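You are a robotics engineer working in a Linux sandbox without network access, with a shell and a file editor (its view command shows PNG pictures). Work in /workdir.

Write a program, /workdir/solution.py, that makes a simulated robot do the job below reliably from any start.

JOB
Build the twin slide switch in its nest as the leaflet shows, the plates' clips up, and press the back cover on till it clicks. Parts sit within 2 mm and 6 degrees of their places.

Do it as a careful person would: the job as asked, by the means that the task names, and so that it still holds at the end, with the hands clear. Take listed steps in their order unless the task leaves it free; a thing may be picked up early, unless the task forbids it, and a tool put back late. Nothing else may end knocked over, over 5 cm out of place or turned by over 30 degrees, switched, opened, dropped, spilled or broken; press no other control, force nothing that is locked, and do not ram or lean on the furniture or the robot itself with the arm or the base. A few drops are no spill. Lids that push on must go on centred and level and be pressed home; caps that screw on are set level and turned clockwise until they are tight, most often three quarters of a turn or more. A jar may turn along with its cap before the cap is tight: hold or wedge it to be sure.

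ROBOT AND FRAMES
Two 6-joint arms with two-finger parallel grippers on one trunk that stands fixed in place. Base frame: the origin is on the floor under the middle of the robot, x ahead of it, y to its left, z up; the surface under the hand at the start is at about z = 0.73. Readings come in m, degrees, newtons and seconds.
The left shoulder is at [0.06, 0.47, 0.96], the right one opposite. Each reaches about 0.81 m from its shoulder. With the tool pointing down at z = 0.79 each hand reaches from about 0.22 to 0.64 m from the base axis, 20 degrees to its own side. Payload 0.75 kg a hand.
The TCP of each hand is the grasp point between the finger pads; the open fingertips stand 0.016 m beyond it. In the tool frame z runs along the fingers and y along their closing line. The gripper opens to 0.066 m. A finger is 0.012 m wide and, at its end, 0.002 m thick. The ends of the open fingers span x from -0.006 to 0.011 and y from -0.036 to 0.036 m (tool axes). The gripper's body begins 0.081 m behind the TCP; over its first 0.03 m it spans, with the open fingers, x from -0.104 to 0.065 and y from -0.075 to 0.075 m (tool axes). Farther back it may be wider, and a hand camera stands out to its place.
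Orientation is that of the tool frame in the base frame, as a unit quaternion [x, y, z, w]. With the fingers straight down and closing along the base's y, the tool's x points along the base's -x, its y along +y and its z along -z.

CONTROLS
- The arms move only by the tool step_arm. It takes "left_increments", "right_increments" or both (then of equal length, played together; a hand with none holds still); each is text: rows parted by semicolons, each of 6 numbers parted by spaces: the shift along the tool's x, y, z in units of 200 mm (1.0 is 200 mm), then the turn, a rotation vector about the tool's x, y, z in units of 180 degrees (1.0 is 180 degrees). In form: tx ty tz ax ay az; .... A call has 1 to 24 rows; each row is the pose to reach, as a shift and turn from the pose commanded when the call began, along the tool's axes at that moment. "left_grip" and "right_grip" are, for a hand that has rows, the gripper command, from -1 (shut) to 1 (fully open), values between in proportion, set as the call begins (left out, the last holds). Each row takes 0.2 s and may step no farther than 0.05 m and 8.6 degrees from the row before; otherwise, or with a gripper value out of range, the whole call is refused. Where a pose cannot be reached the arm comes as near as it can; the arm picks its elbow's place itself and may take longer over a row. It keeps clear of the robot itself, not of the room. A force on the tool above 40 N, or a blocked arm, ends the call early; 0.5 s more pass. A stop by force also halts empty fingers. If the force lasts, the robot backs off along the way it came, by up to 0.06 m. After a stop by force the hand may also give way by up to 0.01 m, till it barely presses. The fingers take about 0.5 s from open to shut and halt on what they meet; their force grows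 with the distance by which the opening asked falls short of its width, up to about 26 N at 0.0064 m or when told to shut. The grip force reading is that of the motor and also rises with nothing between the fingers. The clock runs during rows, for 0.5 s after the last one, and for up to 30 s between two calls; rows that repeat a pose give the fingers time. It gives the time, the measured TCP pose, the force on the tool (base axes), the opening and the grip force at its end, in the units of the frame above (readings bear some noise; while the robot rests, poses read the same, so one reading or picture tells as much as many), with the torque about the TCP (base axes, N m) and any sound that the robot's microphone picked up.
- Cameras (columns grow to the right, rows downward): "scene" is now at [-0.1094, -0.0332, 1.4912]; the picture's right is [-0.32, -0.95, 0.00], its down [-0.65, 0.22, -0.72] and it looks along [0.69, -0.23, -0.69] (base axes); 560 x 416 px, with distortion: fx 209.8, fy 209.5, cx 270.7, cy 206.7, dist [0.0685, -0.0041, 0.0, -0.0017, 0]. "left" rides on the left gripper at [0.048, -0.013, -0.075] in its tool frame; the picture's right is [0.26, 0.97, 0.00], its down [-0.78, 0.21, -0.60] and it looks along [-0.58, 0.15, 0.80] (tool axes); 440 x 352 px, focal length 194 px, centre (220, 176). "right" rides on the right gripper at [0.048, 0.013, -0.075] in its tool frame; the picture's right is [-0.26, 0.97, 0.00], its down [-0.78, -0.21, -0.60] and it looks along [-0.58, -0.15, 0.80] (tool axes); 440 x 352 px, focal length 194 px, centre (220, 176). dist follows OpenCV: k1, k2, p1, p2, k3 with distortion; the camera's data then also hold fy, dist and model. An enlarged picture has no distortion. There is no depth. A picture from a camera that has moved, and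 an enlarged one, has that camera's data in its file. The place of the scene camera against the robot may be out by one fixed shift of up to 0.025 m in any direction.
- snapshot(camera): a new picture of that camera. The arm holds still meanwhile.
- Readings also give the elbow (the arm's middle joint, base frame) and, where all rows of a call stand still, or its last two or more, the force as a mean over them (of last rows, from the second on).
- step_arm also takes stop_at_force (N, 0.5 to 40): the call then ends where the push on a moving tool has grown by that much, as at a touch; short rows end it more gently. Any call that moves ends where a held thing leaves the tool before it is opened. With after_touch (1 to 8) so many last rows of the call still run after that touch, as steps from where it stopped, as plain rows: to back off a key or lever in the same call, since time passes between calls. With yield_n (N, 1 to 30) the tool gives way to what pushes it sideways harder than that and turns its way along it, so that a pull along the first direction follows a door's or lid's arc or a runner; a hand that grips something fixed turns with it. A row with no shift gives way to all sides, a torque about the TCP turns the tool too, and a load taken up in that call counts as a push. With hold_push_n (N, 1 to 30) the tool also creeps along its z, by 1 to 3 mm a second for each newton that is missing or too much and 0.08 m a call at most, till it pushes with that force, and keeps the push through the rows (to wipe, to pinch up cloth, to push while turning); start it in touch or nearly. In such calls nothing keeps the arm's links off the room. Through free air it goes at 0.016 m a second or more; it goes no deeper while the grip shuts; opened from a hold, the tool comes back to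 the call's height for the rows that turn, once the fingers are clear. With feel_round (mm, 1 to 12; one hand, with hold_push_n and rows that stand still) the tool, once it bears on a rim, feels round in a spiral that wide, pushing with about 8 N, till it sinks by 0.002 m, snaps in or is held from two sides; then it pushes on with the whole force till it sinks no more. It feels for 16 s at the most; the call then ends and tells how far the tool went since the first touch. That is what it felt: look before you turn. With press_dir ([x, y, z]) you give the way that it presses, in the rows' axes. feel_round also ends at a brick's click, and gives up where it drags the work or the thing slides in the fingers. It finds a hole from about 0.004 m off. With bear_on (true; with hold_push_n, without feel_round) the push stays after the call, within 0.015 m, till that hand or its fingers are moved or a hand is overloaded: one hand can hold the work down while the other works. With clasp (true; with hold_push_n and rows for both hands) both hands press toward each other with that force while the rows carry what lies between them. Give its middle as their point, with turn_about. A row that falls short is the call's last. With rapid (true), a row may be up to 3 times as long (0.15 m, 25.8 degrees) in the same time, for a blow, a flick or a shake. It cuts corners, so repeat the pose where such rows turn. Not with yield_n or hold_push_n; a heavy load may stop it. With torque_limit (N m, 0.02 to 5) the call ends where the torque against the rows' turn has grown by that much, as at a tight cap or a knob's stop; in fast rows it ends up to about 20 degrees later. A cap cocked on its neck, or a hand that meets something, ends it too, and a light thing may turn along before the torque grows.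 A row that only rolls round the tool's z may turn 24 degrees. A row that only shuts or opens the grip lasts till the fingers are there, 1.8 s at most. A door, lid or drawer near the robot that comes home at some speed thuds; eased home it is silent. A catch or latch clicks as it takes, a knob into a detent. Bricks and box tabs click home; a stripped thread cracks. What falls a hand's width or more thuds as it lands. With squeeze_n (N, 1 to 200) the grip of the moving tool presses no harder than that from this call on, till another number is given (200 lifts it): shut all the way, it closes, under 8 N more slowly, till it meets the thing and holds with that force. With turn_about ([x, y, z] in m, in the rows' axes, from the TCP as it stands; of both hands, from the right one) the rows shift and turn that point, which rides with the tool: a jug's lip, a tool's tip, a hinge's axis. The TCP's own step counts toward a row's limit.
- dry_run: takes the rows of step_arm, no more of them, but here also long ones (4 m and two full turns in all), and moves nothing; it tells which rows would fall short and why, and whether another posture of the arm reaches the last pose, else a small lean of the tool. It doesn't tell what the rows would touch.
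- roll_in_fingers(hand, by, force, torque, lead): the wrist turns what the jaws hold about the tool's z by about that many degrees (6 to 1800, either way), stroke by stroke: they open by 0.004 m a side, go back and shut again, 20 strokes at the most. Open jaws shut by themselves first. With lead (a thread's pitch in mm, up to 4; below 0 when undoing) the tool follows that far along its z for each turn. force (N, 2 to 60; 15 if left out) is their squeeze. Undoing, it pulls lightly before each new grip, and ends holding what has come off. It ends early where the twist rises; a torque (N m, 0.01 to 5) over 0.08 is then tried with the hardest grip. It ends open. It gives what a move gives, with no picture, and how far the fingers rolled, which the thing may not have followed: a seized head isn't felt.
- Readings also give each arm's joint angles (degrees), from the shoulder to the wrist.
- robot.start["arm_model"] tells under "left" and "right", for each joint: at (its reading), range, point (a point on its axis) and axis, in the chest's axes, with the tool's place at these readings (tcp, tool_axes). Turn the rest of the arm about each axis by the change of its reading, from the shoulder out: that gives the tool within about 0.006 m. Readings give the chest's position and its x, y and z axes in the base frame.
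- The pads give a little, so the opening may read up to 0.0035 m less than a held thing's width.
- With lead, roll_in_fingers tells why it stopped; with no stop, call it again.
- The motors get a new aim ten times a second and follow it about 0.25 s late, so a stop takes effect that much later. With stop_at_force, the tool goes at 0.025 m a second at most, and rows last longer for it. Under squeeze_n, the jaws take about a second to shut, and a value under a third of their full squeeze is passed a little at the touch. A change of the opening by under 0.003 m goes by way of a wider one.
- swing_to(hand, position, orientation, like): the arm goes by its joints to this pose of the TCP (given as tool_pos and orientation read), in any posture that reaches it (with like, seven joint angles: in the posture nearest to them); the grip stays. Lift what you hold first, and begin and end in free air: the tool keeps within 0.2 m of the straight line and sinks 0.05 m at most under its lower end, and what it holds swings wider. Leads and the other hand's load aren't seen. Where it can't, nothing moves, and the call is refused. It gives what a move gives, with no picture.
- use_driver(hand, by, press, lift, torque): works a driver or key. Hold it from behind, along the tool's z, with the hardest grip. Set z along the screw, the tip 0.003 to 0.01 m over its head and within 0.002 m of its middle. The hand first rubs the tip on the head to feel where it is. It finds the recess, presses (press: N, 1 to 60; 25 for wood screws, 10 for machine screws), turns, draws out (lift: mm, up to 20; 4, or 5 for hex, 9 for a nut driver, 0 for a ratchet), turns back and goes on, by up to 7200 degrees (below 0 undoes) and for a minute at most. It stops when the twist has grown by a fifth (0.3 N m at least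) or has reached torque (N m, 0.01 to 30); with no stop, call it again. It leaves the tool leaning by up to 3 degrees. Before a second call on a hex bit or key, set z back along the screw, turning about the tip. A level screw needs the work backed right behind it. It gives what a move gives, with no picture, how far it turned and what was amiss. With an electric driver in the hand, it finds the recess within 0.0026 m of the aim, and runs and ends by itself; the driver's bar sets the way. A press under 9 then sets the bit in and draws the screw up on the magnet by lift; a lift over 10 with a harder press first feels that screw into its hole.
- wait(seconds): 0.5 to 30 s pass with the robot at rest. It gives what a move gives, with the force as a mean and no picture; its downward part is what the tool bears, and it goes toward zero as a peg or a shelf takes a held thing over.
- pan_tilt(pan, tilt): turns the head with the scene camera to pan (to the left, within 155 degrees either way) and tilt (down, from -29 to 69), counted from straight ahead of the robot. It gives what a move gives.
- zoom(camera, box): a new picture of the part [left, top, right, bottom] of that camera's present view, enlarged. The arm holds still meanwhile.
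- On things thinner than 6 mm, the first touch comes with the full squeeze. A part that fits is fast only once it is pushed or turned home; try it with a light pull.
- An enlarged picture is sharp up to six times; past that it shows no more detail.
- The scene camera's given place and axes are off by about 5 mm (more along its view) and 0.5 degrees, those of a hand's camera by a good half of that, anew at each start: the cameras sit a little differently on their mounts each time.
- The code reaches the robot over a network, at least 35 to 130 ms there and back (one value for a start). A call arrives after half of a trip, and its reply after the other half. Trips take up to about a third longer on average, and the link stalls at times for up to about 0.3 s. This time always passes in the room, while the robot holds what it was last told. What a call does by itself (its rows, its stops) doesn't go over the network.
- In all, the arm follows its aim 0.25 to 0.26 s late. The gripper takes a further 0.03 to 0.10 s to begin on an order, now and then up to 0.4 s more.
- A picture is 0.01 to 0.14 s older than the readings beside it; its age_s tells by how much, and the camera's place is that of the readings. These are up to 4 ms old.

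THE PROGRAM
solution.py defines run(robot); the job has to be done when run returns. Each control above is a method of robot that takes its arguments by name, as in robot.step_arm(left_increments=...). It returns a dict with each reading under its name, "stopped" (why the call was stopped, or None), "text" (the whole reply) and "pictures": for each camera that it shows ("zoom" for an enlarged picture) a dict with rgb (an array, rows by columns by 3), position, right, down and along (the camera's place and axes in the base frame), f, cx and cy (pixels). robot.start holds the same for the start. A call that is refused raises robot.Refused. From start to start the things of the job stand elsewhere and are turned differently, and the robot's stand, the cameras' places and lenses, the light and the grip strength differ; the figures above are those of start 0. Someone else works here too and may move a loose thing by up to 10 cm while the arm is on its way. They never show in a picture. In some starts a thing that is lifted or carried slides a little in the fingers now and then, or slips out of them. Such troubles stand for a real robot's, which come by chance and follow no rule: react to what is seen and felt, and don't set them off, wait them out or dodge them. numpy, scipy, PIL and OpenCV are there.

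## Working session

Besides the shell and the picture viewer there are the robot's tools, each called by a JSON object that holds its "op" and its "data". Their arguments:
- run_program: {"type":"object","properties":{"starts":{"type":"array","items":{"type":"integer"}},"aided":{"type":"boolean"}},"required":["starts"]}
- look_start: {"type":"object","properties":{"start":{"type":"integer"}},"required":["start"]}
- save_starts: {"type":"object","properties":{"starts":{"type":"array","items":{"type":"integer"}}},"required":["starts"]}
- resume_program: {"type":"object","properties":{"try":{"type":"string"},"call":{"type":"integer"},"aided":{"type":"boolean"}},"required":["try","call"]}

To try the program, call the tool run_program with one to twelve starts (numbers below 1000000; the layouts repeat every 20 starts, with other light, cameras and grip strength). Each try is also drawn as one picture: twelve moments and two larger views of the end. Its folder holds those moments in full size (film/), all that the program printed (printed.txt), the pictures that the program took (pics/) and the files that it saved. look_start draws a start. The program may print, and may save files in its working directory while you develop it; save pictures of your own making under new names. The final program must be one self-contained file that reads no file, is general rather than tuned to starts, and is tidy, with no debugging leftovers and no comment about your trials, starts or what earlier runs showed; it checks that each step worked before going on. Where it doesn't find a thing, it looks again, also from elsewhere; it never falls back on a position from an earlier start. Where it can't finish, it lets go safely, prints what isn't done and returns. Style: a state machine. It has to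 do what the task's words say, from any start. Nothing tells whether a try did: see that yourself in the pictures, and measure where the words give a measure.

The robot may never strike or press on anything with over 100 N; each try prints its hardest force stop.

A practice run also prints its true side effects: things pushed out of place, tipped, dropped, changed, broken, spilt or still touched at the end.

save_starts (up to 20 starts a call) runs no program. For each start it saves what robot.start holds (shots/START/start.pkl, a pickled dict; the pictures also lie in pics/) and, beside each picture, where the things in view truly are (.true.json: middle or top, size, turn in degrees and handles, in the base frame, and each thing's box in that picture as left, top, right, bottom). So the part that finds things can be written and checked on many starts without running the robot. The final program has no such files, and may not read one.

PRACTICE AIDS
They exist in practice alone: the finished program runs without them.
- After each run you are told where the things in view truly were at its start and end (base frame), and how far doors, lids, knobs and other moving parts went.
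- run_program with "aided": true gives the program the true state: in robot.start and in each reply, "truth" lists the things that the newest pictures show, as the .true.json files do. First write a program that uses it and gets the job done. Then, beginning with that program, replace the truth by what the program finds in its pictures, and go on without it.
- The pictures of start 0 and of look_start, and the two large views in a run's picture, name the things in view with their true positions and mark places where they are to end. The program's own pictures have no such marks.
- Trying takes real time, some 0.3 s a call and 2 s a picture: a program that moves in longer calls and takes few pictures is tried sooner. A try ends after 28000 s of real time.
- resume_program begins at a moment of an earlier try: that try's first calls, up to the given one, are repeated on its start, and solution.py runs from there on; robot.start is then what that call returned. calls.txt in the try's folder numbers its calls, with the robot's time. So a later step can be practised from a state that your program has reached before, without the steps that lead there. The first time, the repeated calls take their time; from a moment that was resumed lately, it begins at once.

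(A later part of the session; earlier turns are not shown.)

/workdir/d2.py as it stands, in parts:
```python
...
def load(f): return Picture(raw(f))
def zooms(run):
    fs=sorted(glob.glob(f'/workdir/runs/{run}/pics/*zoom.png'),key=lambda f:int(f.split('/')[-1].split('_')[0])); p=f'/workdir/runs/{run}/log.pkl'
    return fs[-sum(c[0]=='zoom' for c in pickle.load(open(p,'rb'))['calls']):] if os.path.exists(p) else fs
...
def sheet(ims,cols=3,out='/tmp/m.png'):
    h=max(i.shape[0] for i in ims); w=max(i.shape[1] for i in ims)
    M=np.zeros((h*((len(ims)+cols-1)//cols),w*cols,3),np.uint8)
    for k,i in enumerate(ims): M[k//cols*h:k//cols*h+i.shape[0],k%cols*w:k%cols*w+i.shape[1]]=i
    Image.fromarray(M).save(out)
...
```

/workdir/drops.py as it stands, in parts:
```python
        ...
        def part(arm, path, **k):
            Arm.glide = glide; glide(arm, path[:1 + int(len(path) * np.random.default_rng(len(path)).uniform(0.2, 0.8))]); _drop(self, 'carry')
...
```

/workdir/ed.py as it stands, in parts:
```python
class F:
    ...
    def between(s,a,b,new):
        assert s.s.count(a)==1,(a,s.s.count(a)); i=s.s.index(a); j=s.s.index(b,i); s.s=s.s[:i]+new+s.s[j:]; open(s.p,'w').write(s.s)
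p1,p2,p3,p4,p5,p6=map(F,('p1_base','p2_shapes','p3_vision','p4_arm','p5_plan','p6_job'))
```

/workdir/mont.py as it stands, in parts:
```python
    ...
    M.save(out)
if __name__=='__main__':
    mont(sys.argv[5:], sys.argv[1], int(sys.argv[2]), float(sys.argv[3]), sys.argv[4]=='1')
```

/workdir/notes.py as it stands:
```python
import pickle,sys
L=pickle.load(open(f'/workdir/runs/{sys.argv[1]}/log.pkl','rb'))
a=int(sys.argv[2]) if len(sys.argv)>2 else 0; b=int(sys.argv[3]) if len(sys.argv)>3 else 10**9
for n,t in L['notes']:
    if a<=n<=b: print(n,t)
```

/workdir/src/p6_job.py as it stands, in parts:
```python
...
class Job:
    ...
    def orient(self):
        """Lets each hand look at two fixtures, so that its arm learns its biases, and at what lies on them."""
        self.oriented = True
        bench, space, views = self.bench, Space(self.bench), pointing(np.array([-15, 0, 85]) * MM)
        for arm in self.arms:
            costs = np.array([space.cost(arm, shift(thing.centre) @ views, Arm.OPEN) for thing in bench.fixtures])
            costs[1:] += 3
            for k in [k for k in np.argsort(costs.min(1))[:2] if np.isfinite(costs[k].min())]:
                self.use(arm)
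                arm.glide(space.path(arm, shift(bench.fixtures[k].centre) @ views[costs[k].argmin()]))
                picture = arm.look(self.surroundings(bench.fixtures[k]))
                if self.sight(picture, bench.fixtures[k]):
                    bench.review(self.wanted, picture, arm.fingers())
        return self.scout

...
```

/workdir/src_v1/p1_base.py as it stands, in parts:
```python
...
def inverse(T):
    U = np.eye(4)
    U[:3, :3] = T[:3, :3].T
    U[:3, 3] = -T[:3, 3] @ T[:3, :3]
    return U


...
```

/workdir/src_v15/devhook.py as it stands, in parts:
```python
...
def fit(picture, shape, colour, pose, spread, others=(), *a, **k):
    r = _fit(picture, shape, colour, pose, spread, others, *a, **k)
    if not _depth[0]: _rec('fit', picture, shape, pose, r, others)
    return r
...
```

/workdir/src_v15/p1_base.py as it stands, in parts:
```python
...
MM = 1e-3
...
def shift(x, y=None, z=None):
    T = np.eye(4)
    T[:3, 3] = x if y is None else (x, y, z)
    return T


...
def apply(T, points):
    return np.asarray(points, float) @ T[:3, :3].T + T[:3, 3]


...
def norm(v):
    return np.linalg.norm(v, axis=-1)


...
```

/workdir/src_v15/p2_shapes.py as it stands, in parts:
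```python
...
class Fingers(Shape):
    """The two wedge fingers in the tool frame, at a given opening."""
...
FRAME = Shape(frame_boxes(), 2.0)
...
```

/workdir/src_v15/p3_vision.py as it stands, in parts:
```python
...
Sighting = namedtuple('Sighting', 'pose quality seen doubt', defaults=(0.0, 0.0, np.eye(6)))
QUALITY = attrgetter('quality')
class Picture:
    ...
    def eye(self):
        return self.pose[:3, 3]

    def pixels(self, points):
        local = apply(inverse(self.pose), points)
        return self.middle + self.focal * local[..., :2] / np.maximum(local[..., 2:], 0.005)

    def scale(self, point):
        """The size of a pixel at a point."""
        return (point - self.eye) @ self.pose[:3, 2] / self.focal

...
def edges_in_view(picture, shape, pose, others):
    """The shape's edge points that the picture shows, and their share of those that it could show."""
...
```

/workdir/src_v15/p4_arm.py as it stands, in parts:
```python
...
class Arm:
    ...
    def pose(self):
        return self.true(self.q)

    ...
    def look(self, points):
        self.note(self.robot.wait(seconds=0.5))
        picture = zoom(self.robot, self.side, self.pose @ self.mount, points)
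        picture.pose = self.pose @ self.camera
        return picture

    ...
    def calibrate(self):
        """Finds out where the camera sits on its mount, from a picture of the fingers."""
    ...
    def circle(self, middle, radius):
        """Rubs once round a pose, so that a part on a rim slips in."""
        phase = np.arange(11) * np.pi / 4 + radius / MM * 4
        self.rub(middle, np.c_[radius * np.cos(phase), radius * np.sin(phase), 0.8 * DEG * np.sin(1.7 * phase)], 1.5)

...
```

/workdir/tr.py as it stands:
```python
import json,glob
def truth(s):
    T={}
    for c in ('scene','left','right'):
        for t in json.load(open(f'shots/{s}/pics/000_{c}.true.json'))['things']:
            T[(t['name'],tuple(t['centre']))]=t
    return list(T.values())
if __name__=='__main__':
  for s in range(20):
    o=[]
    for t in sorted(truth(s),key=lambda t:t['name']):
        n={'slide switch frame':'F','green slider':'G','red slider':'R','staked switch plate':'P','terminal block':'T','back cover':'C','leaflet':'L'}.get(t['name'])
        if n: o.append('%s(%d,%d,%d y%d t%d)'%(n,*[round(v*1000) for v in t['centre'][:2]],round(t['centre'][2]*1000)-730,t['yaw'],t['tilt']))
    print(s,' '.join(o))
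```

```bash
cd /workdir && python3 notes.py 045_start122609 241 345 | grep -vE "bias|    near" | cut -c1-210; python3 notes.py 045_start122609 346 520 | grep -E "  pick|HIGH|located" | cut -c1-130 | head -24
```

```text
241   fixture nest q 0.81 seen 0.58 far 0.81 [-0.03 -0.    0.01] spread [1.04 1.03 1.   0.37 0.4  0.44]
241   learn left [ 0.4   0.65  0.16  0.04 -0.14  0.  ] chi 1 sd [0.72 0.71 0.72 0.83 1.39 0.46]
241   frame q 0.71 [-0.48 -0.43 15.8   0.    0.    0.05]
241   SEATED switch plate q 0.79 [ 0.21  0.73  0.07  0.    0.   -0.26]
241     lips [0.83 0.91]
241 CHOOSE t=428
241   part switch plate pick cost 5.8 right lean 10 (on part 10) width 37 open 49 q [  47.   58.   57.   -9.   56. -132.]
241 APPROACH t=428
247   fixture rack q 0.72 seen 0.94 far 0.75 [-0.07 -0.21  0.52] spread [1.42 1.15 1.23 0.52 0.49 0.55]
247   learn right [ 0.35 -2.5   0.39 -0.04  0.19  0.36] chi 6 sd [0.73 0.73 0.93 1.7  0.89 0.48]
247   located q 0.86 [503.7 -44.9 738.2] yaw -82 tilt 0 options 0.80/0.87 -0.20/0.00 0.43/0.70 0.86/0.86 0.66/0.73 0.49/0.52 0.21/0.48
247   TILT true/seen 0/0
247   pick cost 5.9 right lean 10 (on part 10) width 37 open 49 q [  48.   58.   57.   -9.   56. -132.]
247 GRIP t=448
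250   low look q 0.89 [ 1.32  0.8   0.35 -0.04  0.06 -0.81]
252   lower_to miss [ 0.04  1.4   8.88  0.3  -0.32  0.09] q [  48.   58.   56.   -9.   57. -131.] travel [-0.25  2.76 -1.4   0.81 -0.83 -0.6 ]
253   HIGH [ 0.03  1.1   9.09  0.21 -0.28 -0.03]
254 APPROACH t=459
257   fixture rack q 0.71 seen 0.95 far 0.72 [ 0.   -0.2   0.05] spread [1.06 1.05 1.07 0.47 0.42 0.49]
257   learn right [-0.09 -0.02  0.57 -0.    0.17  0.16] chi 0 sd [0.72 0.73 0.93 1.7  0.79 0.47]
257   located q 0.86 [503.7 -44.9 738.2] yaw -83 tilt 0 options 0.82/0.89 -0.20/0.00 0.42/0.69 0.86/0.86 0.64/0.73 0.46/0.52 0.20/0.47 0.62/0.89
257   TILT true/seen 0/0
257   pick cost 6.0 right lean 10 (on part 10) width 37 open 49 q [  48.   58.   57.   -9.   56. -131.]
257 GRIP t=462
260   low look q 0.89 [ 1.21  0.69  0.52 -0.03  0.06 -0.52]
262   STOPPED stopped (right hand): the force on the tool passed its limit at 40 N (the readings are from after the stop); the commanded pose is now the measured one
262 TROUBLE the right arm was held up
262 RECOVER t=471
265 SURVEY t=475
273   found nes[509  82 739] rac[512 -43 737] hol[515 315 738] fra[508  82 756] red[526  83 748] gre[490  81 748] swi[527  83 760] swi[505 -44 739] bac[398 -83 743] ter[375   9 739] ter[603 -89 739]
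273 SCOUT t=485
273 CHOOSE t=485
273   part switch plate pick cost 5.3 right lean 10 (on part 10) width 37 open 49 q [  48.   59.   56.   -9.   57. -131.]
273 APPROACH t=485
277   fixture rack q 0.71 seen 0.95 far 0.71 [ 0.01 -0.11  0.03] spread [1.02 1.03 1.06 0.46 0.41 0.47]
277   learn right [ 0.02  0.2   0.27 -0.01  0.15  0.14] chi 0 sd [0.72 0.73 0.91 1.71 0.82 0.48]
277   located q 0.87 [503.6 -44.9 738.3] yaw -83 tilt 0 options 0.80/0.87 -0.20/0.00 0.42/0.69 0.87/0.87 0.66/0.74 0.49/0.52 0.18/0.45 0.63/0.90
277   TILT true/seen 0/0
277   pick cost 5.9 right lean 10 (on part 10) width 37 open 49 q [  48.   58.   57.   -9.   56. -131.]
277 GRIP t=497
280   low look q 0.90 [ 1.27  0.91  0.52 -0.03  0.07 -0.36]
282   lower_to miss [-0.02  1.77  9.14  0.48 -0.35 -0.29] q [  48.   58.   56.   -9.   57. -130.] travel [-0.25  2.76 -1.4   0.81 -0.83 -0.6 ]
283   HIGH [ 0.34  1.99  9.46  0.56 -0.28 -0.44]
284 APPROACH t=509
287   fixture rack q 0.71 seen 0.95 far 0.72 [-0.02 -0.08  0.08] spread [1.02 1.03 1.06 0.46 0.4  0.46]
287   learn right [ 0.04 -0.21  0.42  0.03  0.12  0.09] chi 0 sd [0.73 0.73 0.9  1.65 0.86 0.48]
287   located q 0.88 [503.6 -44.8 738.2] yaw -83 tilt 0 options 0.82/0.89 -0.20/0.00 0.44/0.71 0.88/0.88 0.65/0.74 0.51/0.52 0.19/0.46 0.66/0.85
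287   TILT true/seen 0/0
287   pick cost 14.0 right lean 35 (on part 35) width 37 open 49 q [ 54.  51.  80. -50.  32. -91.]
287 GRIP t=512
290   low look q 0.53 [ 7.32 -1.44  0.15  0.03 -0.01 -4.9 ]
292   lower_to miss [-0.39  1.16 10.54  0.4  -0.59  0.05] q [ 54.  51.  77. -48.  37. -89.] travel [-0.25  2.84 -1.6   0.73 -0.73 -0.6 ]
293   HIGH [ 0.39  2.18 10.95  0.42 -0.83 -0.12]
294 APPROACH t=525
297   fixture rack q 0.41 seen 0.95 far 0.73 [8.95 0.43 0.45] spread [1.47 1.33 1.12 0.47 0.39 0.51]
297   learn right [-8.59  2.84  0.1   0.88  0.94  1.46] chi 38 sd [0.73 0.71 0.82 1.26 0.62 0.47]
297   located q 0.85 [505.9 -45.3 738.2] yaw -83 tilt 0 options 0.83/0.90 -0.20/0.00 0.45/0.72 0.85/0.85 0.69/0.76 0.44/0.50 0.34/0.61 0.62/0.89
297   TILT true/seen 0/0
297   pick cost 21.3 right lean 35 (on part 35) width 37 open 49 q [ 54.  52.  78. -49.  34. -92.]
297 GRIP t=528
300   low look q 0.89 [ 0.58  0.98  0.23 -0.01 -0.05 -0.07]
302   lower_to miss [ 0.45  1.93  9.59  0.52 -0.69  0.04] q [ 54.  51.  78. -49.  35. -91.] travel [-0.25  2.84 -1.6   0.74 -0.73 -0.6 ]
303   HIGH [ 1.83  2.29 10.58  0.51 -0.88 -0.22]
304 APPROACH t=540
307   fixture rack q 0.72 seen 0.96 far 0.76 [ 0.08  0.02 -0.  ] spread [1.05 1.07 1.03 0.46 0.35 0.46]
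307   learn right [-0.42  0.48  0.69  0.05  0.14  0.01] chi 1 sd [0.73 0.73 0.91 1.79 0.93 0.49]
307   located q 0.89 [505.6 -45.3 738.1] yaw -83 tilt 0 options 0.85/0.92 -0.20/0.00 0.41/0.68 0.89/0.89 0.68/0.75 0.46/0.51 0.33/0.60 0.64/0.90
307   TILT true/seen 0/0
307   pick cost 32.8 right lean 35 (on part 35) width 37 open 49 q [ 54.  52.  78. -49.  35. -91.]
307 GRIP t=544
310   low look q 0.89 [ 0.58  1.14  0.3  -0.01 -0.04  0.16]
312   STOPPED stopped (right hand): the force on the tool passed its limit at 40 N (the readings are from after the stop); the commanded pose is now the measured one
312 TROUBLE the right arm was held up
312 RECOVER t=553
315 SURVEY t=557
323   found nes[509  82 739] rac[514 -43 737] hol[515 315 738] fra[508  82 756] red[526  83 748] gre[490  81 748] swi[527  83 760] swi[506 -44 738] bac[398 -84 743] ter[375   9 739] ter[603 -89 739]
323 SCOUT t=567
323 CHOOSE t=567
323   part switch plate pick cost 16.9 right lean 5 (on part 5) width 37 open 49 q [  46.   63.   46.   -5.   66. -135.]
323 APPROACH t=567
327   fixture rack q 0.49 seen 0.94 far 0.72 [-3.02 -0.22  0.05] spread [1.2  1.15 1.1  0.45 0.36 0.46]
327   learn right [ 3.35 -2.73 -0.26 -0.12  0.03 -0.45] chi 12 sd [0.72 0.72 0.84 1.32 1.04 0.45]
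327   located q 0.81 [503.4 -44.6 738.5] yaw -83 tilt 0 options 0.75/0.82 -0.20/0.00 0.41/0.68 0.81/0.81 0.57/0.64 0.39/0.52 0.16/0.43 0.64/0.86
327   TILT true/seen 0/0
327   pick cost 18.0 right lean 5 (on part 5) width 37 open 49 q [  46.   63.   47.   -4.   66. -135.]
327 GRIP t=579
330   low look q 0.92 [ 0.41  0.43  0.65 -0.03  0.08 -0.  ]
332   STOPPED stopped (right hand): the force on the tool passed its limit at 40 N (the readings are from after the stop); the commanded pose is now the measured one
332 TROUBLE the right arm was held up
332 RECOVER t=588
335 SURVEY t=592
343   found nes[509  82 739] rac[513 -43 737] hol[515 315 738] fra[508  82 756] red[526  83 748] gre[490  81 748] swi[527  83 760] swi[504 -44 739] bac[398 -84 743] ter[375   9 739] ter[603 -89 739]
343 SCOUT t=602
343 CHOOSE t=602
343   part switch plate pick cost 17.3 right lean 5 (on part 5) width 37 open 49 q [  46.   63.   46.   -4.   66. -135.]
343 APPROACH t=602
347   located q 0.81 [503.6 -44.8 738.6] yaw -83 tilt 0 options 0.74/0.81 -0.11/0.09 0.40/0.67 0.81/0.81 0.57/0.64 0.36/0.52 0.17/
347   pick cost 17.4 right lean 5 (on part 5) width 37 open 49 q [  46.   63.   47.   -4.   66. -135.]
353   HIGH [ 0.51  1.53  8.89  0.43 -0.32 -0.23]
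357   located q 0.81 [503.8 -44.6 738.4] yaw -83 tilt 0 options 0.74/0.81 -0.10/0.10 0.40/0.67 0.81/0.81 0.54/0.61 0.33/0.50 0.26/
357   pick cost 29.4 right lean 5 (on part 5) width 37 open 49 q [  46.   63.   47.   -4.   66. -135.]
363   HIGH [ 1.27  1.93  9.64  0.6  -0.36 -0.08]
367   located q 0.80 [503.8 -44.6 738.4] yaw -83 tilt 0 options 0.73/0.80 -0.11/0.09 0.41/0.68 0.80/0.80 0.54/0.61 0.30/0.49 0.26/
367   pick cost 41.4 right lean 5 (on part 5) width 37 open 49 q [  46.   63.   47.   -4.   66. -135.]
373   HIGH [ 0.37  1.06  8.83  0.4  -0.4  -0.27]
377   located q 0.80 [503.7 -44.8 738.5] yaw -83 tilt 0 options 0.73/0.80 -0.11/0.09 0.40/0.67 0.80/0.80 0.55/0.62 0.30/0.49 0.24/
377   pick cost 53.4 right lean 5 (on part 5) width 37 open 49 q [  46.   63.   47.   -4.   66. -135.]
383   HIGH [ 0.4   1.26  8.85  0.19 -0.29 -0.47]
387   located q 0.81 [503.7 -44.8 738.5] yaw -83 tilt 0 options 0.74/0.81 -0.10/0.10 0.40/0.67 0.81/0.81 0.55/0.62 0.32/0.49 0.20/
387   pick cost 65.6 right lean 5 (on part 5) width 37 open 49 q [  46.   63.   47.   -4.   66. -135.]
393   HIGH [ 0.75  1.87  8.9   0.2  -0.39 -0.59]
397   located q 0.81 [503.8 -44.6 738.5] yaw -83 tilt 0 options 0.74/0.81 -0.10/0.10 0.40/0.67 0.81/0.81 0.57/0.64 0.30/0.48 0.24/
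397   pick cost 77.6 right lean 5 (on part 5) width 37 open 49 q [  46.   63.   47.   -4.   66. -135.]
403   HIGH [ 0.77  1.66  8.9   0.4  -0.43 -0.2 ]
407   located q 0.81 [503.7 -44.7 738.5] yaw -83 tilt 0 options 0.74/0.81 -0.11/0.09 0.39/0.66 0.81/0.81 0.56/0.63 0.32/0.50 0.24/
407   pick cost 89.6 right lean 5 (on part 5) width 37 open 49 q [  46.   63.   47.   -4.   66. -135.]
413   HIGH [ 0.65  1.17  8.99  0.32 -0.32 -0.53]
417   located q 0.82 [503.6 -44.7 738.5] yaw -83 tilt 0 options 0.75/0.82 -0.11/0.09 0.41/0.68 0.82/0.82 0.56/0.63 0.32/0.50 0.20/
417   pick cost 102.2 right lean 5 (on part 5) width 37 open 49 q [  46.   63.   47.   -4.   66. -135.]
423   HIGH [ 1.32  2.82  9.17  0.44 -0.51 -0.35]
```

```bash
cd /workdir && W=800 C=2 python3 multi.py 045_122609@247 045_122609@250 045_122609@297 045_122609@330
```

```text
(no output)
```

View /tmp/m.png

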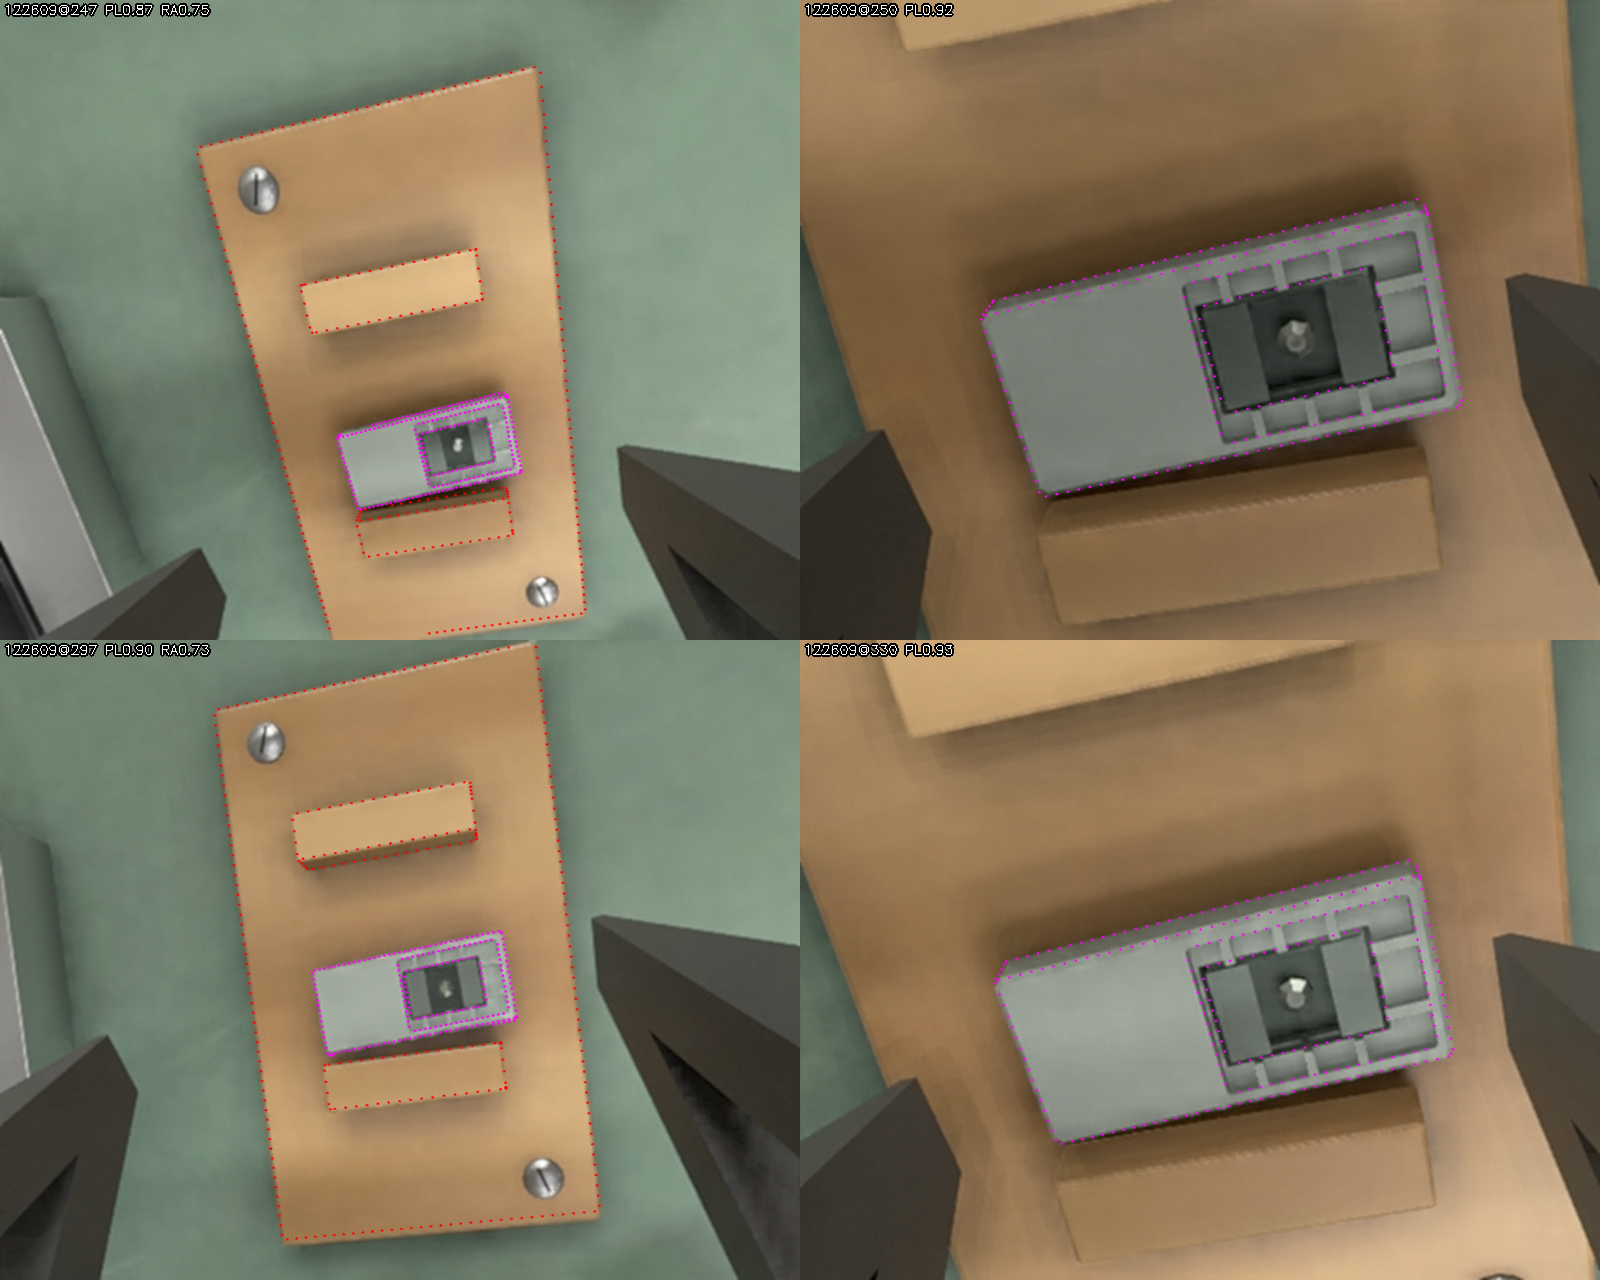

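```bash
cd /workdir && cat > c_.py <<'E'
from d2 import *
rows=[]
for f in sorted(glob.glob('runs/03[3-9]_*/log.pkl')+glob.glob('runs/04*_*/log.pkl')):
    L=pickle.load(open(f,'rb')); by={}
    for r in L['fits']:
        if isinstance(r['shape'],tuple): by.setdefault(r['tag'],[]).append(r)
    for n,rs in by.items():
        b=max(rs,key=lambda r:r['q']); T=inverse(rs[0]['start'])@b['pose']
        d=(apply(T,Fingers.TIP)-Fingers.TIP)/MM
        rows.append((f[5:-8],n,b['q'],*d))
        if '122609' in f: print([(round(r['q'],2),np.round((apply(inverse(rs[0]['start'])@r['pose'],Fingers.TIP)-Fingers.TIP)/MM,1).tolist()) for r in rs])
A=np.array([r[2:] for r in rows]); print(len(A),A.mean(0),A.std(0),np.percentile(A[:,0],[1,5,25,50]))
for r in rows:
    if r[2]<.62 or np.abs(np.array(r[3:])-np.median(A[:,1:],0)).max()>5.5: print(r[:2],np.array(r[2:]))
E
python3 c_.py | sed 's/np.float64//g'; W=800 C=2 G=1.8 python3 multi.py 045_122609@3 045_122609@6
```

```text
[((0.28), [0.8, -0.5, -0.3]), ((0.63), [4.3, -2.8, 0.0]), ((0.46), [2.3, -0.7, 4.4]), ((0.49), [3.1, -1.5, 2.7]), ((0.26), [-0.2, -0.1, -1.7]), ((0.45), [5.1, -3.6, -1.5]), ((0.28), [0.8, -0.5, -0.4])]
[((0.41), [-1.9, -1.1, 0.4]), ((0.27), [1.6, 1.1, 1.5]), ((0.28), [0.3, 1.0, -3.5]), ((0.37), [-1.2, -1.2, 4.3]), ((0.55), [-3.1, -0.9, -6.0]), ((0.37), [-4.3, -3.5, 5.7]), ((0.29), [-1.2, -0.1, -3.4])]
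232 [ 0.9   0.4   0.05 -0.32] [0.06 2.38 1.77 2.99] [0.58 0.79 0.89 0.91]
('033_start31014', 6) [ 0.89  1.86 -1.75 -5.72]
('034_start40108', 6) [ 0.91  4.56  3.02 -5.86]
('034_start43413', 3) [ 0.88 -1.21  2.76  6.93]
('035_start51202', 6) [ 0.95  0.92 -0.24  5.42]
('035_start57812', 3) [ 0.76 -1.25  3.49  6.07]
('036_start62000', 3) [ 0.56  0.33 -3.53  2.62]
('036_start64204', 3) [ 0.5   4.27 -2.11  4.4 ]
('036_start66411', 3) [ 0.91  3.63 -1.65 -6.36]
('036_start68616', 3) [ 0.91 -3.35  3.57  7.  ]
('037_start75309', 3) [ 0.87  6.57 -1.58 -5.34]
('038_start85104', 3) [ 0.91 -5.43  0.32 -1.65]
('038_start95119', 6) [ 0.92 -4.13 -0.03  9.54]
('039_start105916', 6) [ 0.9  -5.48 -1.2   0.39]
('039_start106018', 6) [ 0.9   1.95  1.66 -6.5 ]
('039_start107108', 3) [ 0.96 -3.29  1.74  5.53]
('041_start109615', 6) [ 0.91 -1.29 -3.55  5.9 ]
('042_start110114', 3) [ 0.7   3.61 -0.63 -6.18]
('043_start111202', 3) [ 0.91  3.19  2.27 -8.77]
('045_start122217', 3) [ 0.96 -5.46  0.66  1.03]
('045_start122609', 6) [ 0.55 -3.08 -0.88 -5.97]
('045_start123108', 3) [ 0.83  2.84 -0.46 -8.81]
```

View /tmp/m.png

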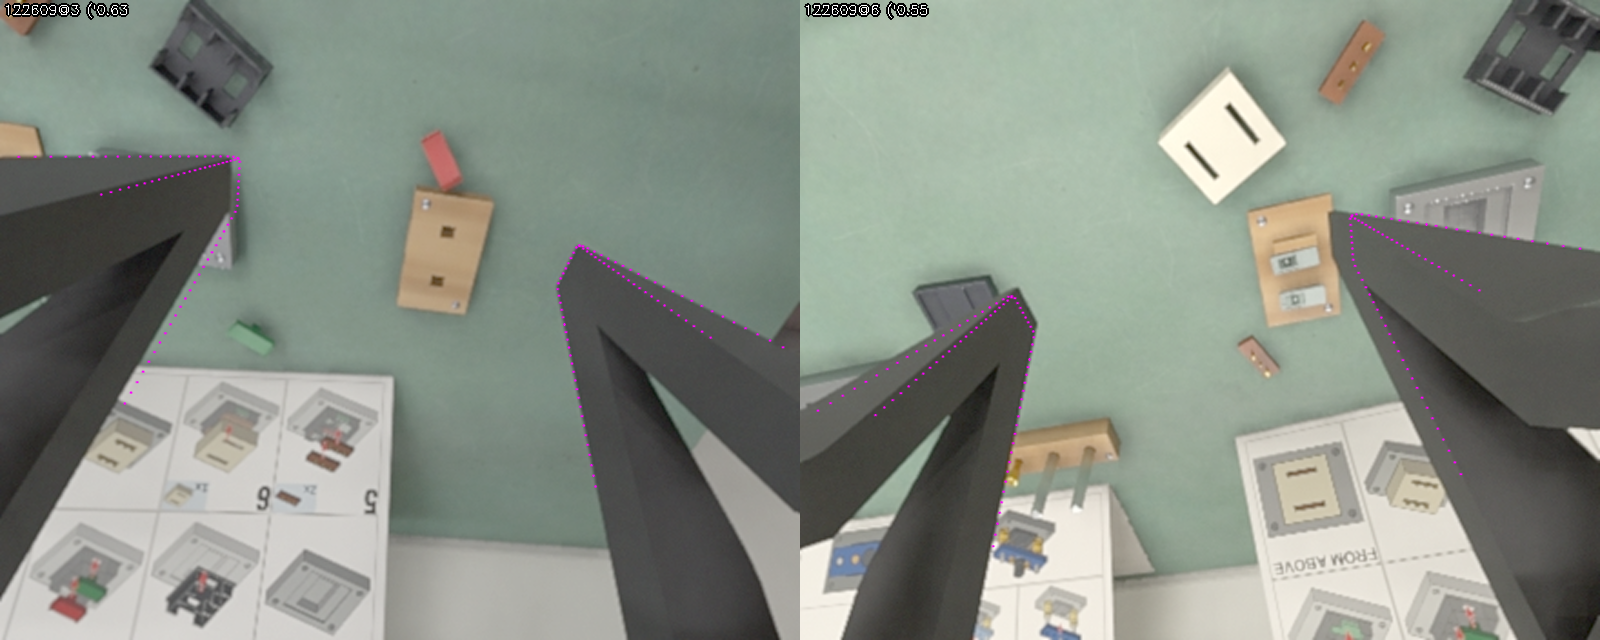

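```bash
cd /workdir && export OMP_NUM_THREADS=1 OPENBLAS_NUM_THREADS=1; ls shots | wc -l; cat > c_.py <<'E'
from d2 import *
def cal(picture,pose,gap):
    fingers=Fingers(gap); spread=(4,4,4,.25,.25,.25)
    steps=np.array(list(product((-3,0,3),(-3,0,3),(-10,-5,0,5,10))))@picture.pose[:3,:3].T*MM
    fs=[fit(picture,fingers,'dark',shift(s)@pose,spread,(),4,pose) for s in steps]
    b=max(fs,key=QUALITY); n=sum(norm(f.pose[:3,3]-b.pose[:3,3])<.6*MM for f in fs)
    c=fit(picture,fingers,'dark',b.pose,spread,(),4,pose)
    old=max((fit(picture,fingers,'dark',pose@shift(3*MM*s),spread,(),4,pose) for s in np.r_[[0*X],np.eye(3),-np.eye(3)]),key=QUALITY)
    tip=lambda f:(apply(inverse(pose)@f.pose,Fingers.TIP)-Fingers.TIP)/MM
    return old.quality,b.quality,c.quality,n,*tip(b),norm(tip(b)-tip(old)),norm(tip(b)-tip(c)),*((pose[:3,:3]@tip(b))@picture.pose[:3,:3])
rows=[];t0=time.time()
for f in sorted(glob.glob('runs/04[35]_*/log.pkl')):
    run=f.split('/')[1]; L=pickle.load(open(f,'rb'))
    Zs=dict(zip([n for n,c in enumerate(L['calls']) if c[0]=='zoom'],zooms(run)))
    for n in (3,6):
        r=[r for r in L['fits'] if r['tag']==n][0]; pic=load(Zs[n]); pic.pose=r['cam']
        v=np.array(cal(pic,r['start'],r['shape'][1])); rows.append(v)
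        if v[0]<.82 or v[3]<4 or v[7]>.4: print(run,n,v)
print(len(rows),np.mean(rows,0),np.std(rows,0),time.time()-t0)
E
python3 c_.py
```

```text
20
043_start111506 6 [ 0.81  0.82  0.8  16.   -1.26 -1.17 -2.02  0.03  0.07 -0.81  2.43 -0.72]
043_start111709 6 [ 0.82  0.82  0.82 24.   -0.61  0.12  0.05  0.01  0.01  0.27  0.42  0.37]
045_start122006 3 [ 0.79  0.81  0.79 20.   -2.31  0.79  3.17  0.04  0.02  0.17  0.06  4.  ]
045_start122609 3 [ 0.63  0.93  0.91 13.    4.95 -3.61 -2.09  2.35  0.06 -2.22 -3.33 -5.08]
045_start122609 6 [ 0.55  0.86  0.86  9.   -5.07 -3.31  1.63  8.22  0.   -1.89  3.64  4.74]
48 [ 0.88  0.9   0.89 17.77  0.28 -0.24 -0.6   0.23  0.02 -0.23  0.19 -0.6 ] [0.07 0.04 0.04 3.6  2.5  1.93 2.83 1.21 0.02 1.84 1.87 3.33] 22.694860219955444
```

```bash
cd /workdir && export OMP_NUM_THREADS=1 OPENBLAS_NUM_THREADS=1 && python3 - <<'E'
from ed import *
p4.between('    def calibrate(self):','    # moves','''    def calibrate(self):
        """Finds out where the camera sits on its mount, from a picture of the fingers. Tells whether that is sure."""
        fingers = Fingers(self.gap)
        picture = self.look(apply(self.pose, fingers.point[fingers.point[:, 2] > -12 * MM] * [1.3, 1.15, 1.5]))
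        steps = np.array(list(product(range(-2, 3), repeat=3))) * (2.5, 2.5, 5) * MM @ picture.pose[:3, :3].T
        pose, spread = self.pose, (4, 4, 4, 0.25, 0.25, 0.25)
        found = max((fit(picture, fingers, 'dark', shift(step) @ pose, spread, (), 4, pose) for step in steps),
                    key=QUALITY)
        if found.quality > self.best_match:
            self.camera, self.best_match = inverse(found.pose) @ picture.pose, found.quality
        return found.quality > 0.72

''')
p4("        self.camera = self.mount\n","        self.camera, self.best_match = self.mount, 0.4\n")
E
grep -n -A18 "def calibrate" src/p4_arm.py | tail -8; python3 a_.py $(ls runs | grep '^045_' | grep -v 122609); python3 notes.py 045_start123108 150 300 | grep -E "frame q|SEATED|CENTRE|^ALIGN|^ENGAGE" | cut -c1-100
```

```text
146-
147-    # moves
148-
149-    def lag(self, q, way):
150-        """How far the command must lie beyond the joints to move them each way (-1, 1) or to hold them (0)."""
151-        lever = self.forward(q)[1][2]
152-        upper, lower = np.sin(q[1] + self.bend), np.sin(q[1] + q[2])
153-        sag = np.array([0, -0.68 - 1.14 * upper, 0.31 - 0.76 * lower, 1.75 * lever[3], 1.55 * lever[4], 0])
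122006 f  259*:-0.4/-0.5 306:-0.7/-0.8 312:-0.7/-0.8 322:-0.7/-0.7 326*:-0.7/-0.7
       n  322:-0.5/-0.9 326*:-0.6/-0.8 343:-0.2/-0.3 349:-0.2/-0.3 357:-0.2/-0.3
122113 f  254*:-0.2/-0.0 299:0.1/0.0 305:-0.0/-0.0 316:-0.1/-0.3 321*:0.1/0.0
       n  316:-0.1/-0.2 321*:0.8/0.8 338:0.7/0.3 344:0.6/0.1 353:0.5/0.1
122217 f  210*:-0.0/-0.2 256:-0.1/-0.1 262:-0.1/-0.1 273:-0.5/-0.5 278*:0.2/0.1
       n  273:-1.3/-1.2 278*:-0.3/-0.4 332:-0.5/-0.5
122311 f  182*:-0.6/-0.5 227:0.3/0.3 233:0.3/0.3 242:0.4/0.4 247*:0.2/0.3
       n  242:1.0/1.0 247*:0.2/0.5 264:-0.1/-0.1 270:0.3/0.3
122407 f  197*:-0.7/-0.2 248:-0.5/-1.0 254:-0.5/-0.6 263:-0.5/-0.5 267*:-0.5/-0.9
       n  263:-0.1/0.2 267*:0.2/0.3 312:0.3/0.0 318:0.3/0.5 327:0.5/-0.2
122501 f  200*:-0.0/-0.2 249:-0.3/-0.2 255:-0.3/-0.4 264:-0.2/-0.3 271*:0.2/0.4 285:0.1/0.4 289*:-1.1/-1.0
       n  264:0.1/-0.1 271*:0.4/0.9 285:-0.4/-0.5 289*:-0.3/-0.3 307:-0.4/-0.2 321:-0.3/-0.2
122715 f  175*:-0.3/-0.0 218:-0.3/-0.4 224:-0.3/-0.4 234:-0.5/-0.5 238*:-1.3/-1.3 252:-0.3/-0.5 258*:-0.4/-0.6
       n  234:-0.0/-0.1 238*:-1.0/-1.1 252:0.5/0.4 258*:-0.4/-0.5
122819 f  274*:0.8/0.9 314:0.5/0.5 320:0.4/0.4 329:0.5/0.5 333*:0.5/0.5
       n  329:-0.3/-0.2 333*:-0.1/-0.2 356:0.3/0.7 364:0.2/0.7
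122902 f  186*:-0.7/-1.1 203:-1.3/-1.5 210*:0.1/-0.1 269:-0.0/0.5 275:0.1/0.6 284:-0.1/0.4 289*:-0.0/0.3
       n  284:0.3/0.4 289*:-0.5/-0.7 305:-0.3/-0.6 311:-0.3/-0.6 319:-0.5/-0.9
123004 f  193*:0.5/0.6 210:0.0/0.1 216:0.1/0.2 227:-0.1/0.1 233*:0.0/0.0 247:-0.3/-0.1 251*:-0.3/-0.2
       n  227:0.3/0.2 233*:0.6/0.2 247:-0.4/-0.2 251*:-0.4/-0.3 268:-0.5/-0.5 274:-0.0/-0.0 282:0.4/0.8
123108 f  196*:0.5/0.4 212:0.9/1.2 218:1.4/1.7 227:1.4/1.6 231*:1.5/1.5
       n  227:0.2/0.3 231*:0.2/0.2 247:0.2/0.2 253:0.0/-0.0 262:0.1/0.1
159   frame q 0.64 [ 0.02 -0.66 15.8  -0.    0.   -0.05]
159   SEATED green slider q 0.71 [-1.68 -0.3   0.01  0.01 -0.01 -0.18]
176   frame q 0.68 [-0.36 -0.41 15.8   0.    0.   -0.07]
182   frame q 0.64 [-0.13 -0.25 15.8   0.    0.   -0.56]
190   CENTRE wide 0.5 at 1.1
192   frame q 0.56 [ 0.95 -0.43 15.8   0.   -0.   -0.06]
192 CENTRE t=308
192   CENTRE off -0.1
196   frame q 0.57 [ 0.14 -0.48 15.8  -0.    0.   -0.09]
196   SEATED switch plate q 0.87 [0.59 0.32 0.04 0.   0.   0.11]
212   frame q 0.64 [-0.06  0.36 15.8   0.   -0.    0.03]
218   frame q 0.68 [-0.46  0.18 15.8   0.   -0.   -0.06]
225   CENTRE wide 1.1 at -0.3
227   frame q 0.67 [ 0.44 -0.59 15.8  -0.   -0.   -0.12]
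227 CENTRE t=363
227   CENTRE off 0.3
231   frame q 0.64 [ 0.49 -0.45 15.8  -0.   -0.   -0.05]
231   SEATED switch plate q 0.85 [ 0.25 -0.28  0.01  0.   -0.    0.1 ]
247   frame q 0.58 [ 0.29 -0.33 15.8  -0.    0.   -0.09]
253   frame q 0.58 [ 0.28 -0.23 15.8   0.    0.   -0.11]
262   frame q 0.58 [ 0.39 -0.23 15.8   0.    0.   -0.04]
262   SEATED terminal block q 0.72 [-0.15 -0.24  0.03 -0.01 -0.02 -0.04]
278   frame q 0.70 [ 0.31 -0.25 15.8   0.    0.   -0.05]
284   frame q 0.63 [ 0.19 -0.18 15.8  -0.   -0.    0.12]
292   frame q 0.68 [-0.07 -0.36 15.8  -0.   -0.   -0.32]
292   SEATED terminal block q 0.72 [-0.02 -0.14  0.03 -0.01  0.    0.19]
```

```bash
cd /workdir && cat > c_.py <<'E'
from d2 import *
def sh(n): return Fingers(n[1]) if isinstance(n,tuple) else globals()[n]
ims=[]
for a in sys.argv[1:]:
    run,tag=a.split('@'); tag=int(tag); run=run.replace('_','_start'); L=pickle.load(open(f'runs/{run}/log.pkl','rb'))
    Zs=dict(zip([n for n,c in enumerate(L['calls']) if c[0]=='zoom'],zooms(run)))
    r=[r for r in L['fits'] if r['tag']==tag and r['shape']=='FRAME'][-1]; pic=load(Zs[tag]); pic.pose=r['cam']
    px=pic.pixels(apply(r['pose'],FRAME.corners.reshape(-1,3))); lo=px.min(0)-8; s=800/(np.ptp(px,axis=0).max()+16)
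    im=cv2.warpAffine((255*(pic.rgb/255.)**(1/1.8)).astype(np.uint8),np.c_[np.eye(2)*s,-lo*s],(800,800),flags=cv2.INTER_CUBIC)
    P,E,w,_=edges_in_view(pic,FRAME,r['pose'],[(sh(n),T) for n,T in r['others']])
    for p,ww in zip(pic.pixels(apply(r['pose'],P)),w): cv2.circle(im,tuple(((p-lo)*s*16).astype(int)),14,(255,0,255) if ww==1 else (0,255,255) if ww==.5 else (255,255,0),-1,cv2.LINE_AA,4)
    ims.append(im); print(a,pic.scale(r['pose'][:3,3])/MM,[x['centre'] for x in L['calls'][tag][2]['truth'] if 'frame' in x['name']])
sheet(ims,2)
E
python3 c_.py 045_123108@192 045_123108@196
```

```text
045_123108@192 0.3444485641729501 [[0.489, 0.121, 0.756]]
045_123108@196 0.3504825174454037 [[0.489, 0.12, 0.756]]
```

View /tmp/m.png

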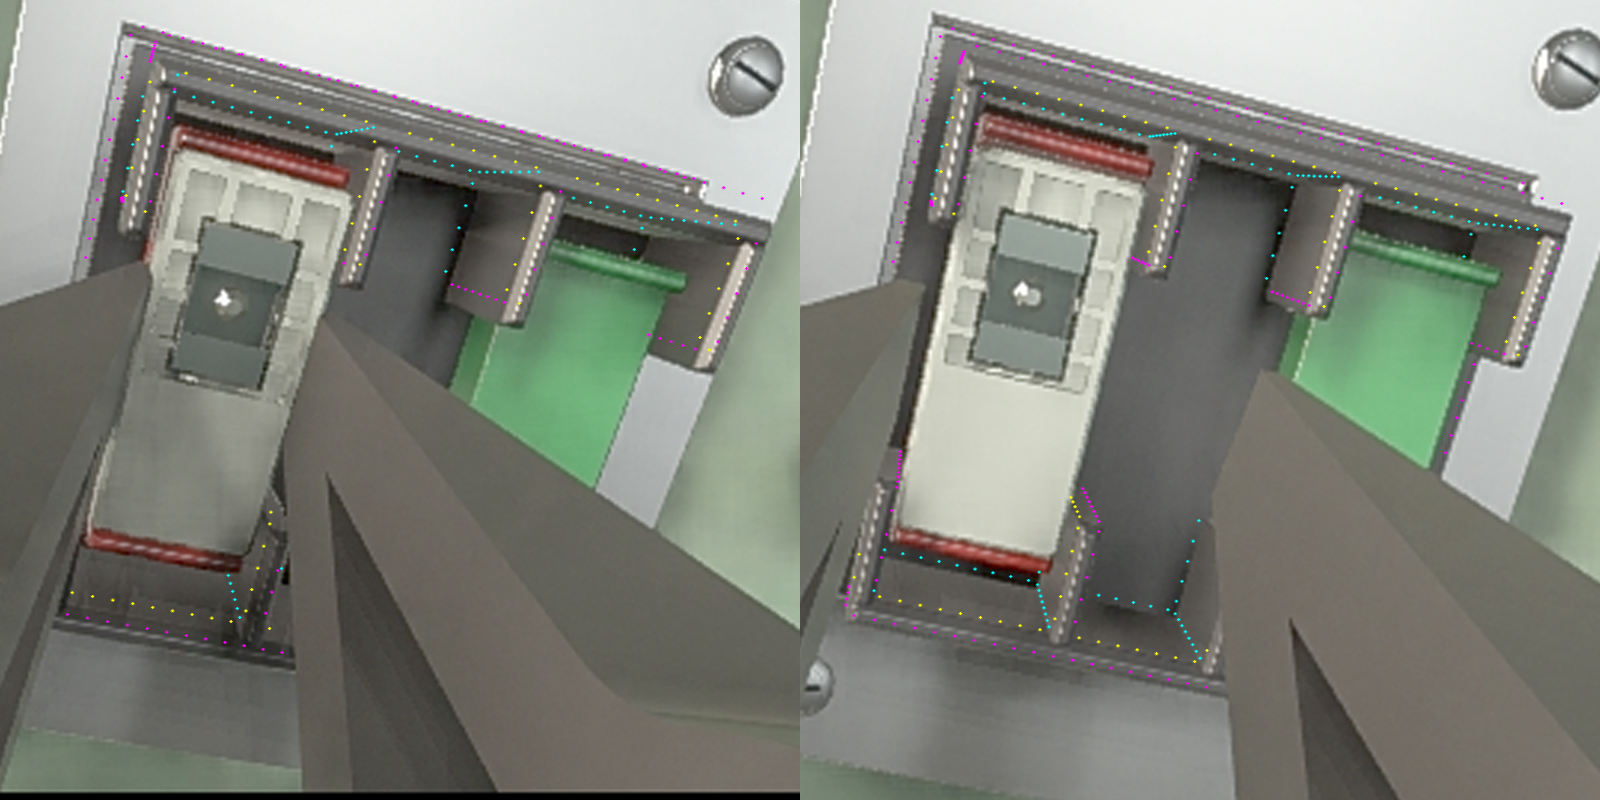

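```bash
cd /workdir && export OMP_NUM_THREADS=1 OPENBLAS_NUM_THREADS=1 && cat > t_frame.py <<'E'
from d2 import *
import copy
def sh(n): return Fingers(n[1]) if isinstance(n,tuple) else globals()[n]
def data(pat='runs/04[35]_*/log.pkl'):
    for f in sorted(glob.glob(pat)):
        run=f.split('/')[1]; L=pickle.load(open(f,'rb'))
        Zs=dict(zip([n for n,c in enumerate(L['calls']) if c[0]=='zoom'],zooms(run)))
        cov=[x for c in L['calls'][::-1] for x in c[2].get('truth',[]) if 'frame' in x['name']]
        y0=round((cov[0]['centre'][1]*1e3+80)/50)*50-80
        by={}; ST={}
        for r in L['fits']: by.setdefault(r['tag'],{})[(str(r['shape']),r['kind'])]=r
        for n,t in L['notes']:
            if t[0]!=' ': st=t.split()[0]
            if t.startswith('  part '): part=t.split()[1]
            if t.startswith('  frame q'): ST[n]=(part.replace('red','slider').replace('green','slider'),st)
        for n,d in by.items():
            if n not in ST: continue
            r=d['FRAME','fit']; t=[x for x in L['calls'][n][2].get('truth',[]) if 'frame' in x['name']]
            if not t: continue
            pic=load(Zs[n]); pic.pose=r['cam']; c=np.array(t[0]['centre'])*1e3
            yield run,n,ST[n],pic,r['start'],[(sh(k),T) for k,T in r['others']],np.array([y0-c[1],c[0]-490]),d
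def sub(shape,keep):
    s=copy.copy(shape); s.face=s
    for a in ('point','along','u','v','outward','convex','rounding'): setattr(s,a,getattr(shape,a)[keep])
    return s
P=np.abs(FRAME.point/MM)
WALLS=sub(FRAME,(P[:,0]<29)&(P[:,1]<31))
sp=(0.6,0.6,0.05,0.05,0.05,0.8)
def multi(pic,shape,mid,oth,reach,d=.7,sp=sp):
    return max((fit(pic,shape,'dark',mid@shift(x*MM,y*MM,0),sp,oth,reach,mid) for x,y in product((-d,0,d),repeat=2)),key=QUALITY)
def report(R,names):
    for key in sorted({r[0] for r in R})+[None]:
        A=np.array([r[1] for r in R if key in(None,r[0])])
        print('%-26s %3d'%(key,len(A)),' '.join('%s %s'%(n,np.sqrt(np.maximum(((A[:,k+1]-A[:,0])**2).mean(0)-1/12,0))) for k,n in enumerate(names)))
if __name__=='__main__':
    R=[]
    for run,n,st,pic,mid,oth,t,d in data():
        fs=[Sighting(mid),fit(pic,FRAME,'dark',mid,sp,oth,1.3),fit(pic,WALLS,'dark',mid,sp,oth,1.3),multi(pic,FRAME,mid,oth,.8),multi(pic,WALLS,mid,oth,.8)]
        R.append((st,[t]+[apply(inverse(mid),f.pose[:3,3])[:2]/MM for f in fs]))
    report(R,['zero','now','walls','mF','mW'])
E
time python3 t_frame.py
```

```text
('back', 'ALIGN')           46 zero [0.37 0.55] now [0.31 0.5 ] walls [0.33 0.52] mF [0.31 0.47] mW [0.36 0.51]
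('back', 'INSPECT')         23 zero [0.37 0.  ] now [0.36 0.  ] walls [0.36 0.  ] mF [0.37 0.  ] mW [0.36 0.  ]
('slider', 'ALIGN')         96 zero [0.54 0.65] now [0.43 0.48] walls [0.46 0.48] mF [0.46 0.47] mW [0.41 0.49]
('slider', 'INSPECT')       48 zero [0.5  0.65] now [0.3  0.39] walls [0.42 0.45] mF [0.37 0.37] mW [0.39 0.45]
('switch', 'ALIGN')         95 zero [0.5  0.73] now [0.36 0.48] walls [0.45 0.54] mF [0.39 0.51] mW [0.37 0.55]
('switch', 'ENGAGE')        54 zero [0.46 0.66] now [0.48 0.43] walls [0.5 0.5] mF [0.43 0.52] mW [0.43 0.54]
('switch', 'INSPECT')       54 zero [0.44 0.69] now [0.35 0.35] walls [0.41 0.51] mF [0.39 0.35] mW [0.4  0.56]
('terminal', 'ALIGN')       92 zero [0.42 0.59] now [0.34 0.44] walls [0.37 0.47] mF [0.37 0.48] mW [0.41 0.49]
('terminal', 'INSPECT')     46 zero [0.37 0.57] now [0.31 0.36] walls [0.41 0.41] mF [0.36 0.42] mW [0.37 0.42]
None                       554 zero [0.46 0.63] now [0.37 0.43] walls [0.42 0.48] mF [0.4  0.45] mW [0.4  0.49]
real	8m30.499s
user	8m27.493s
sys	0m0.542s
```

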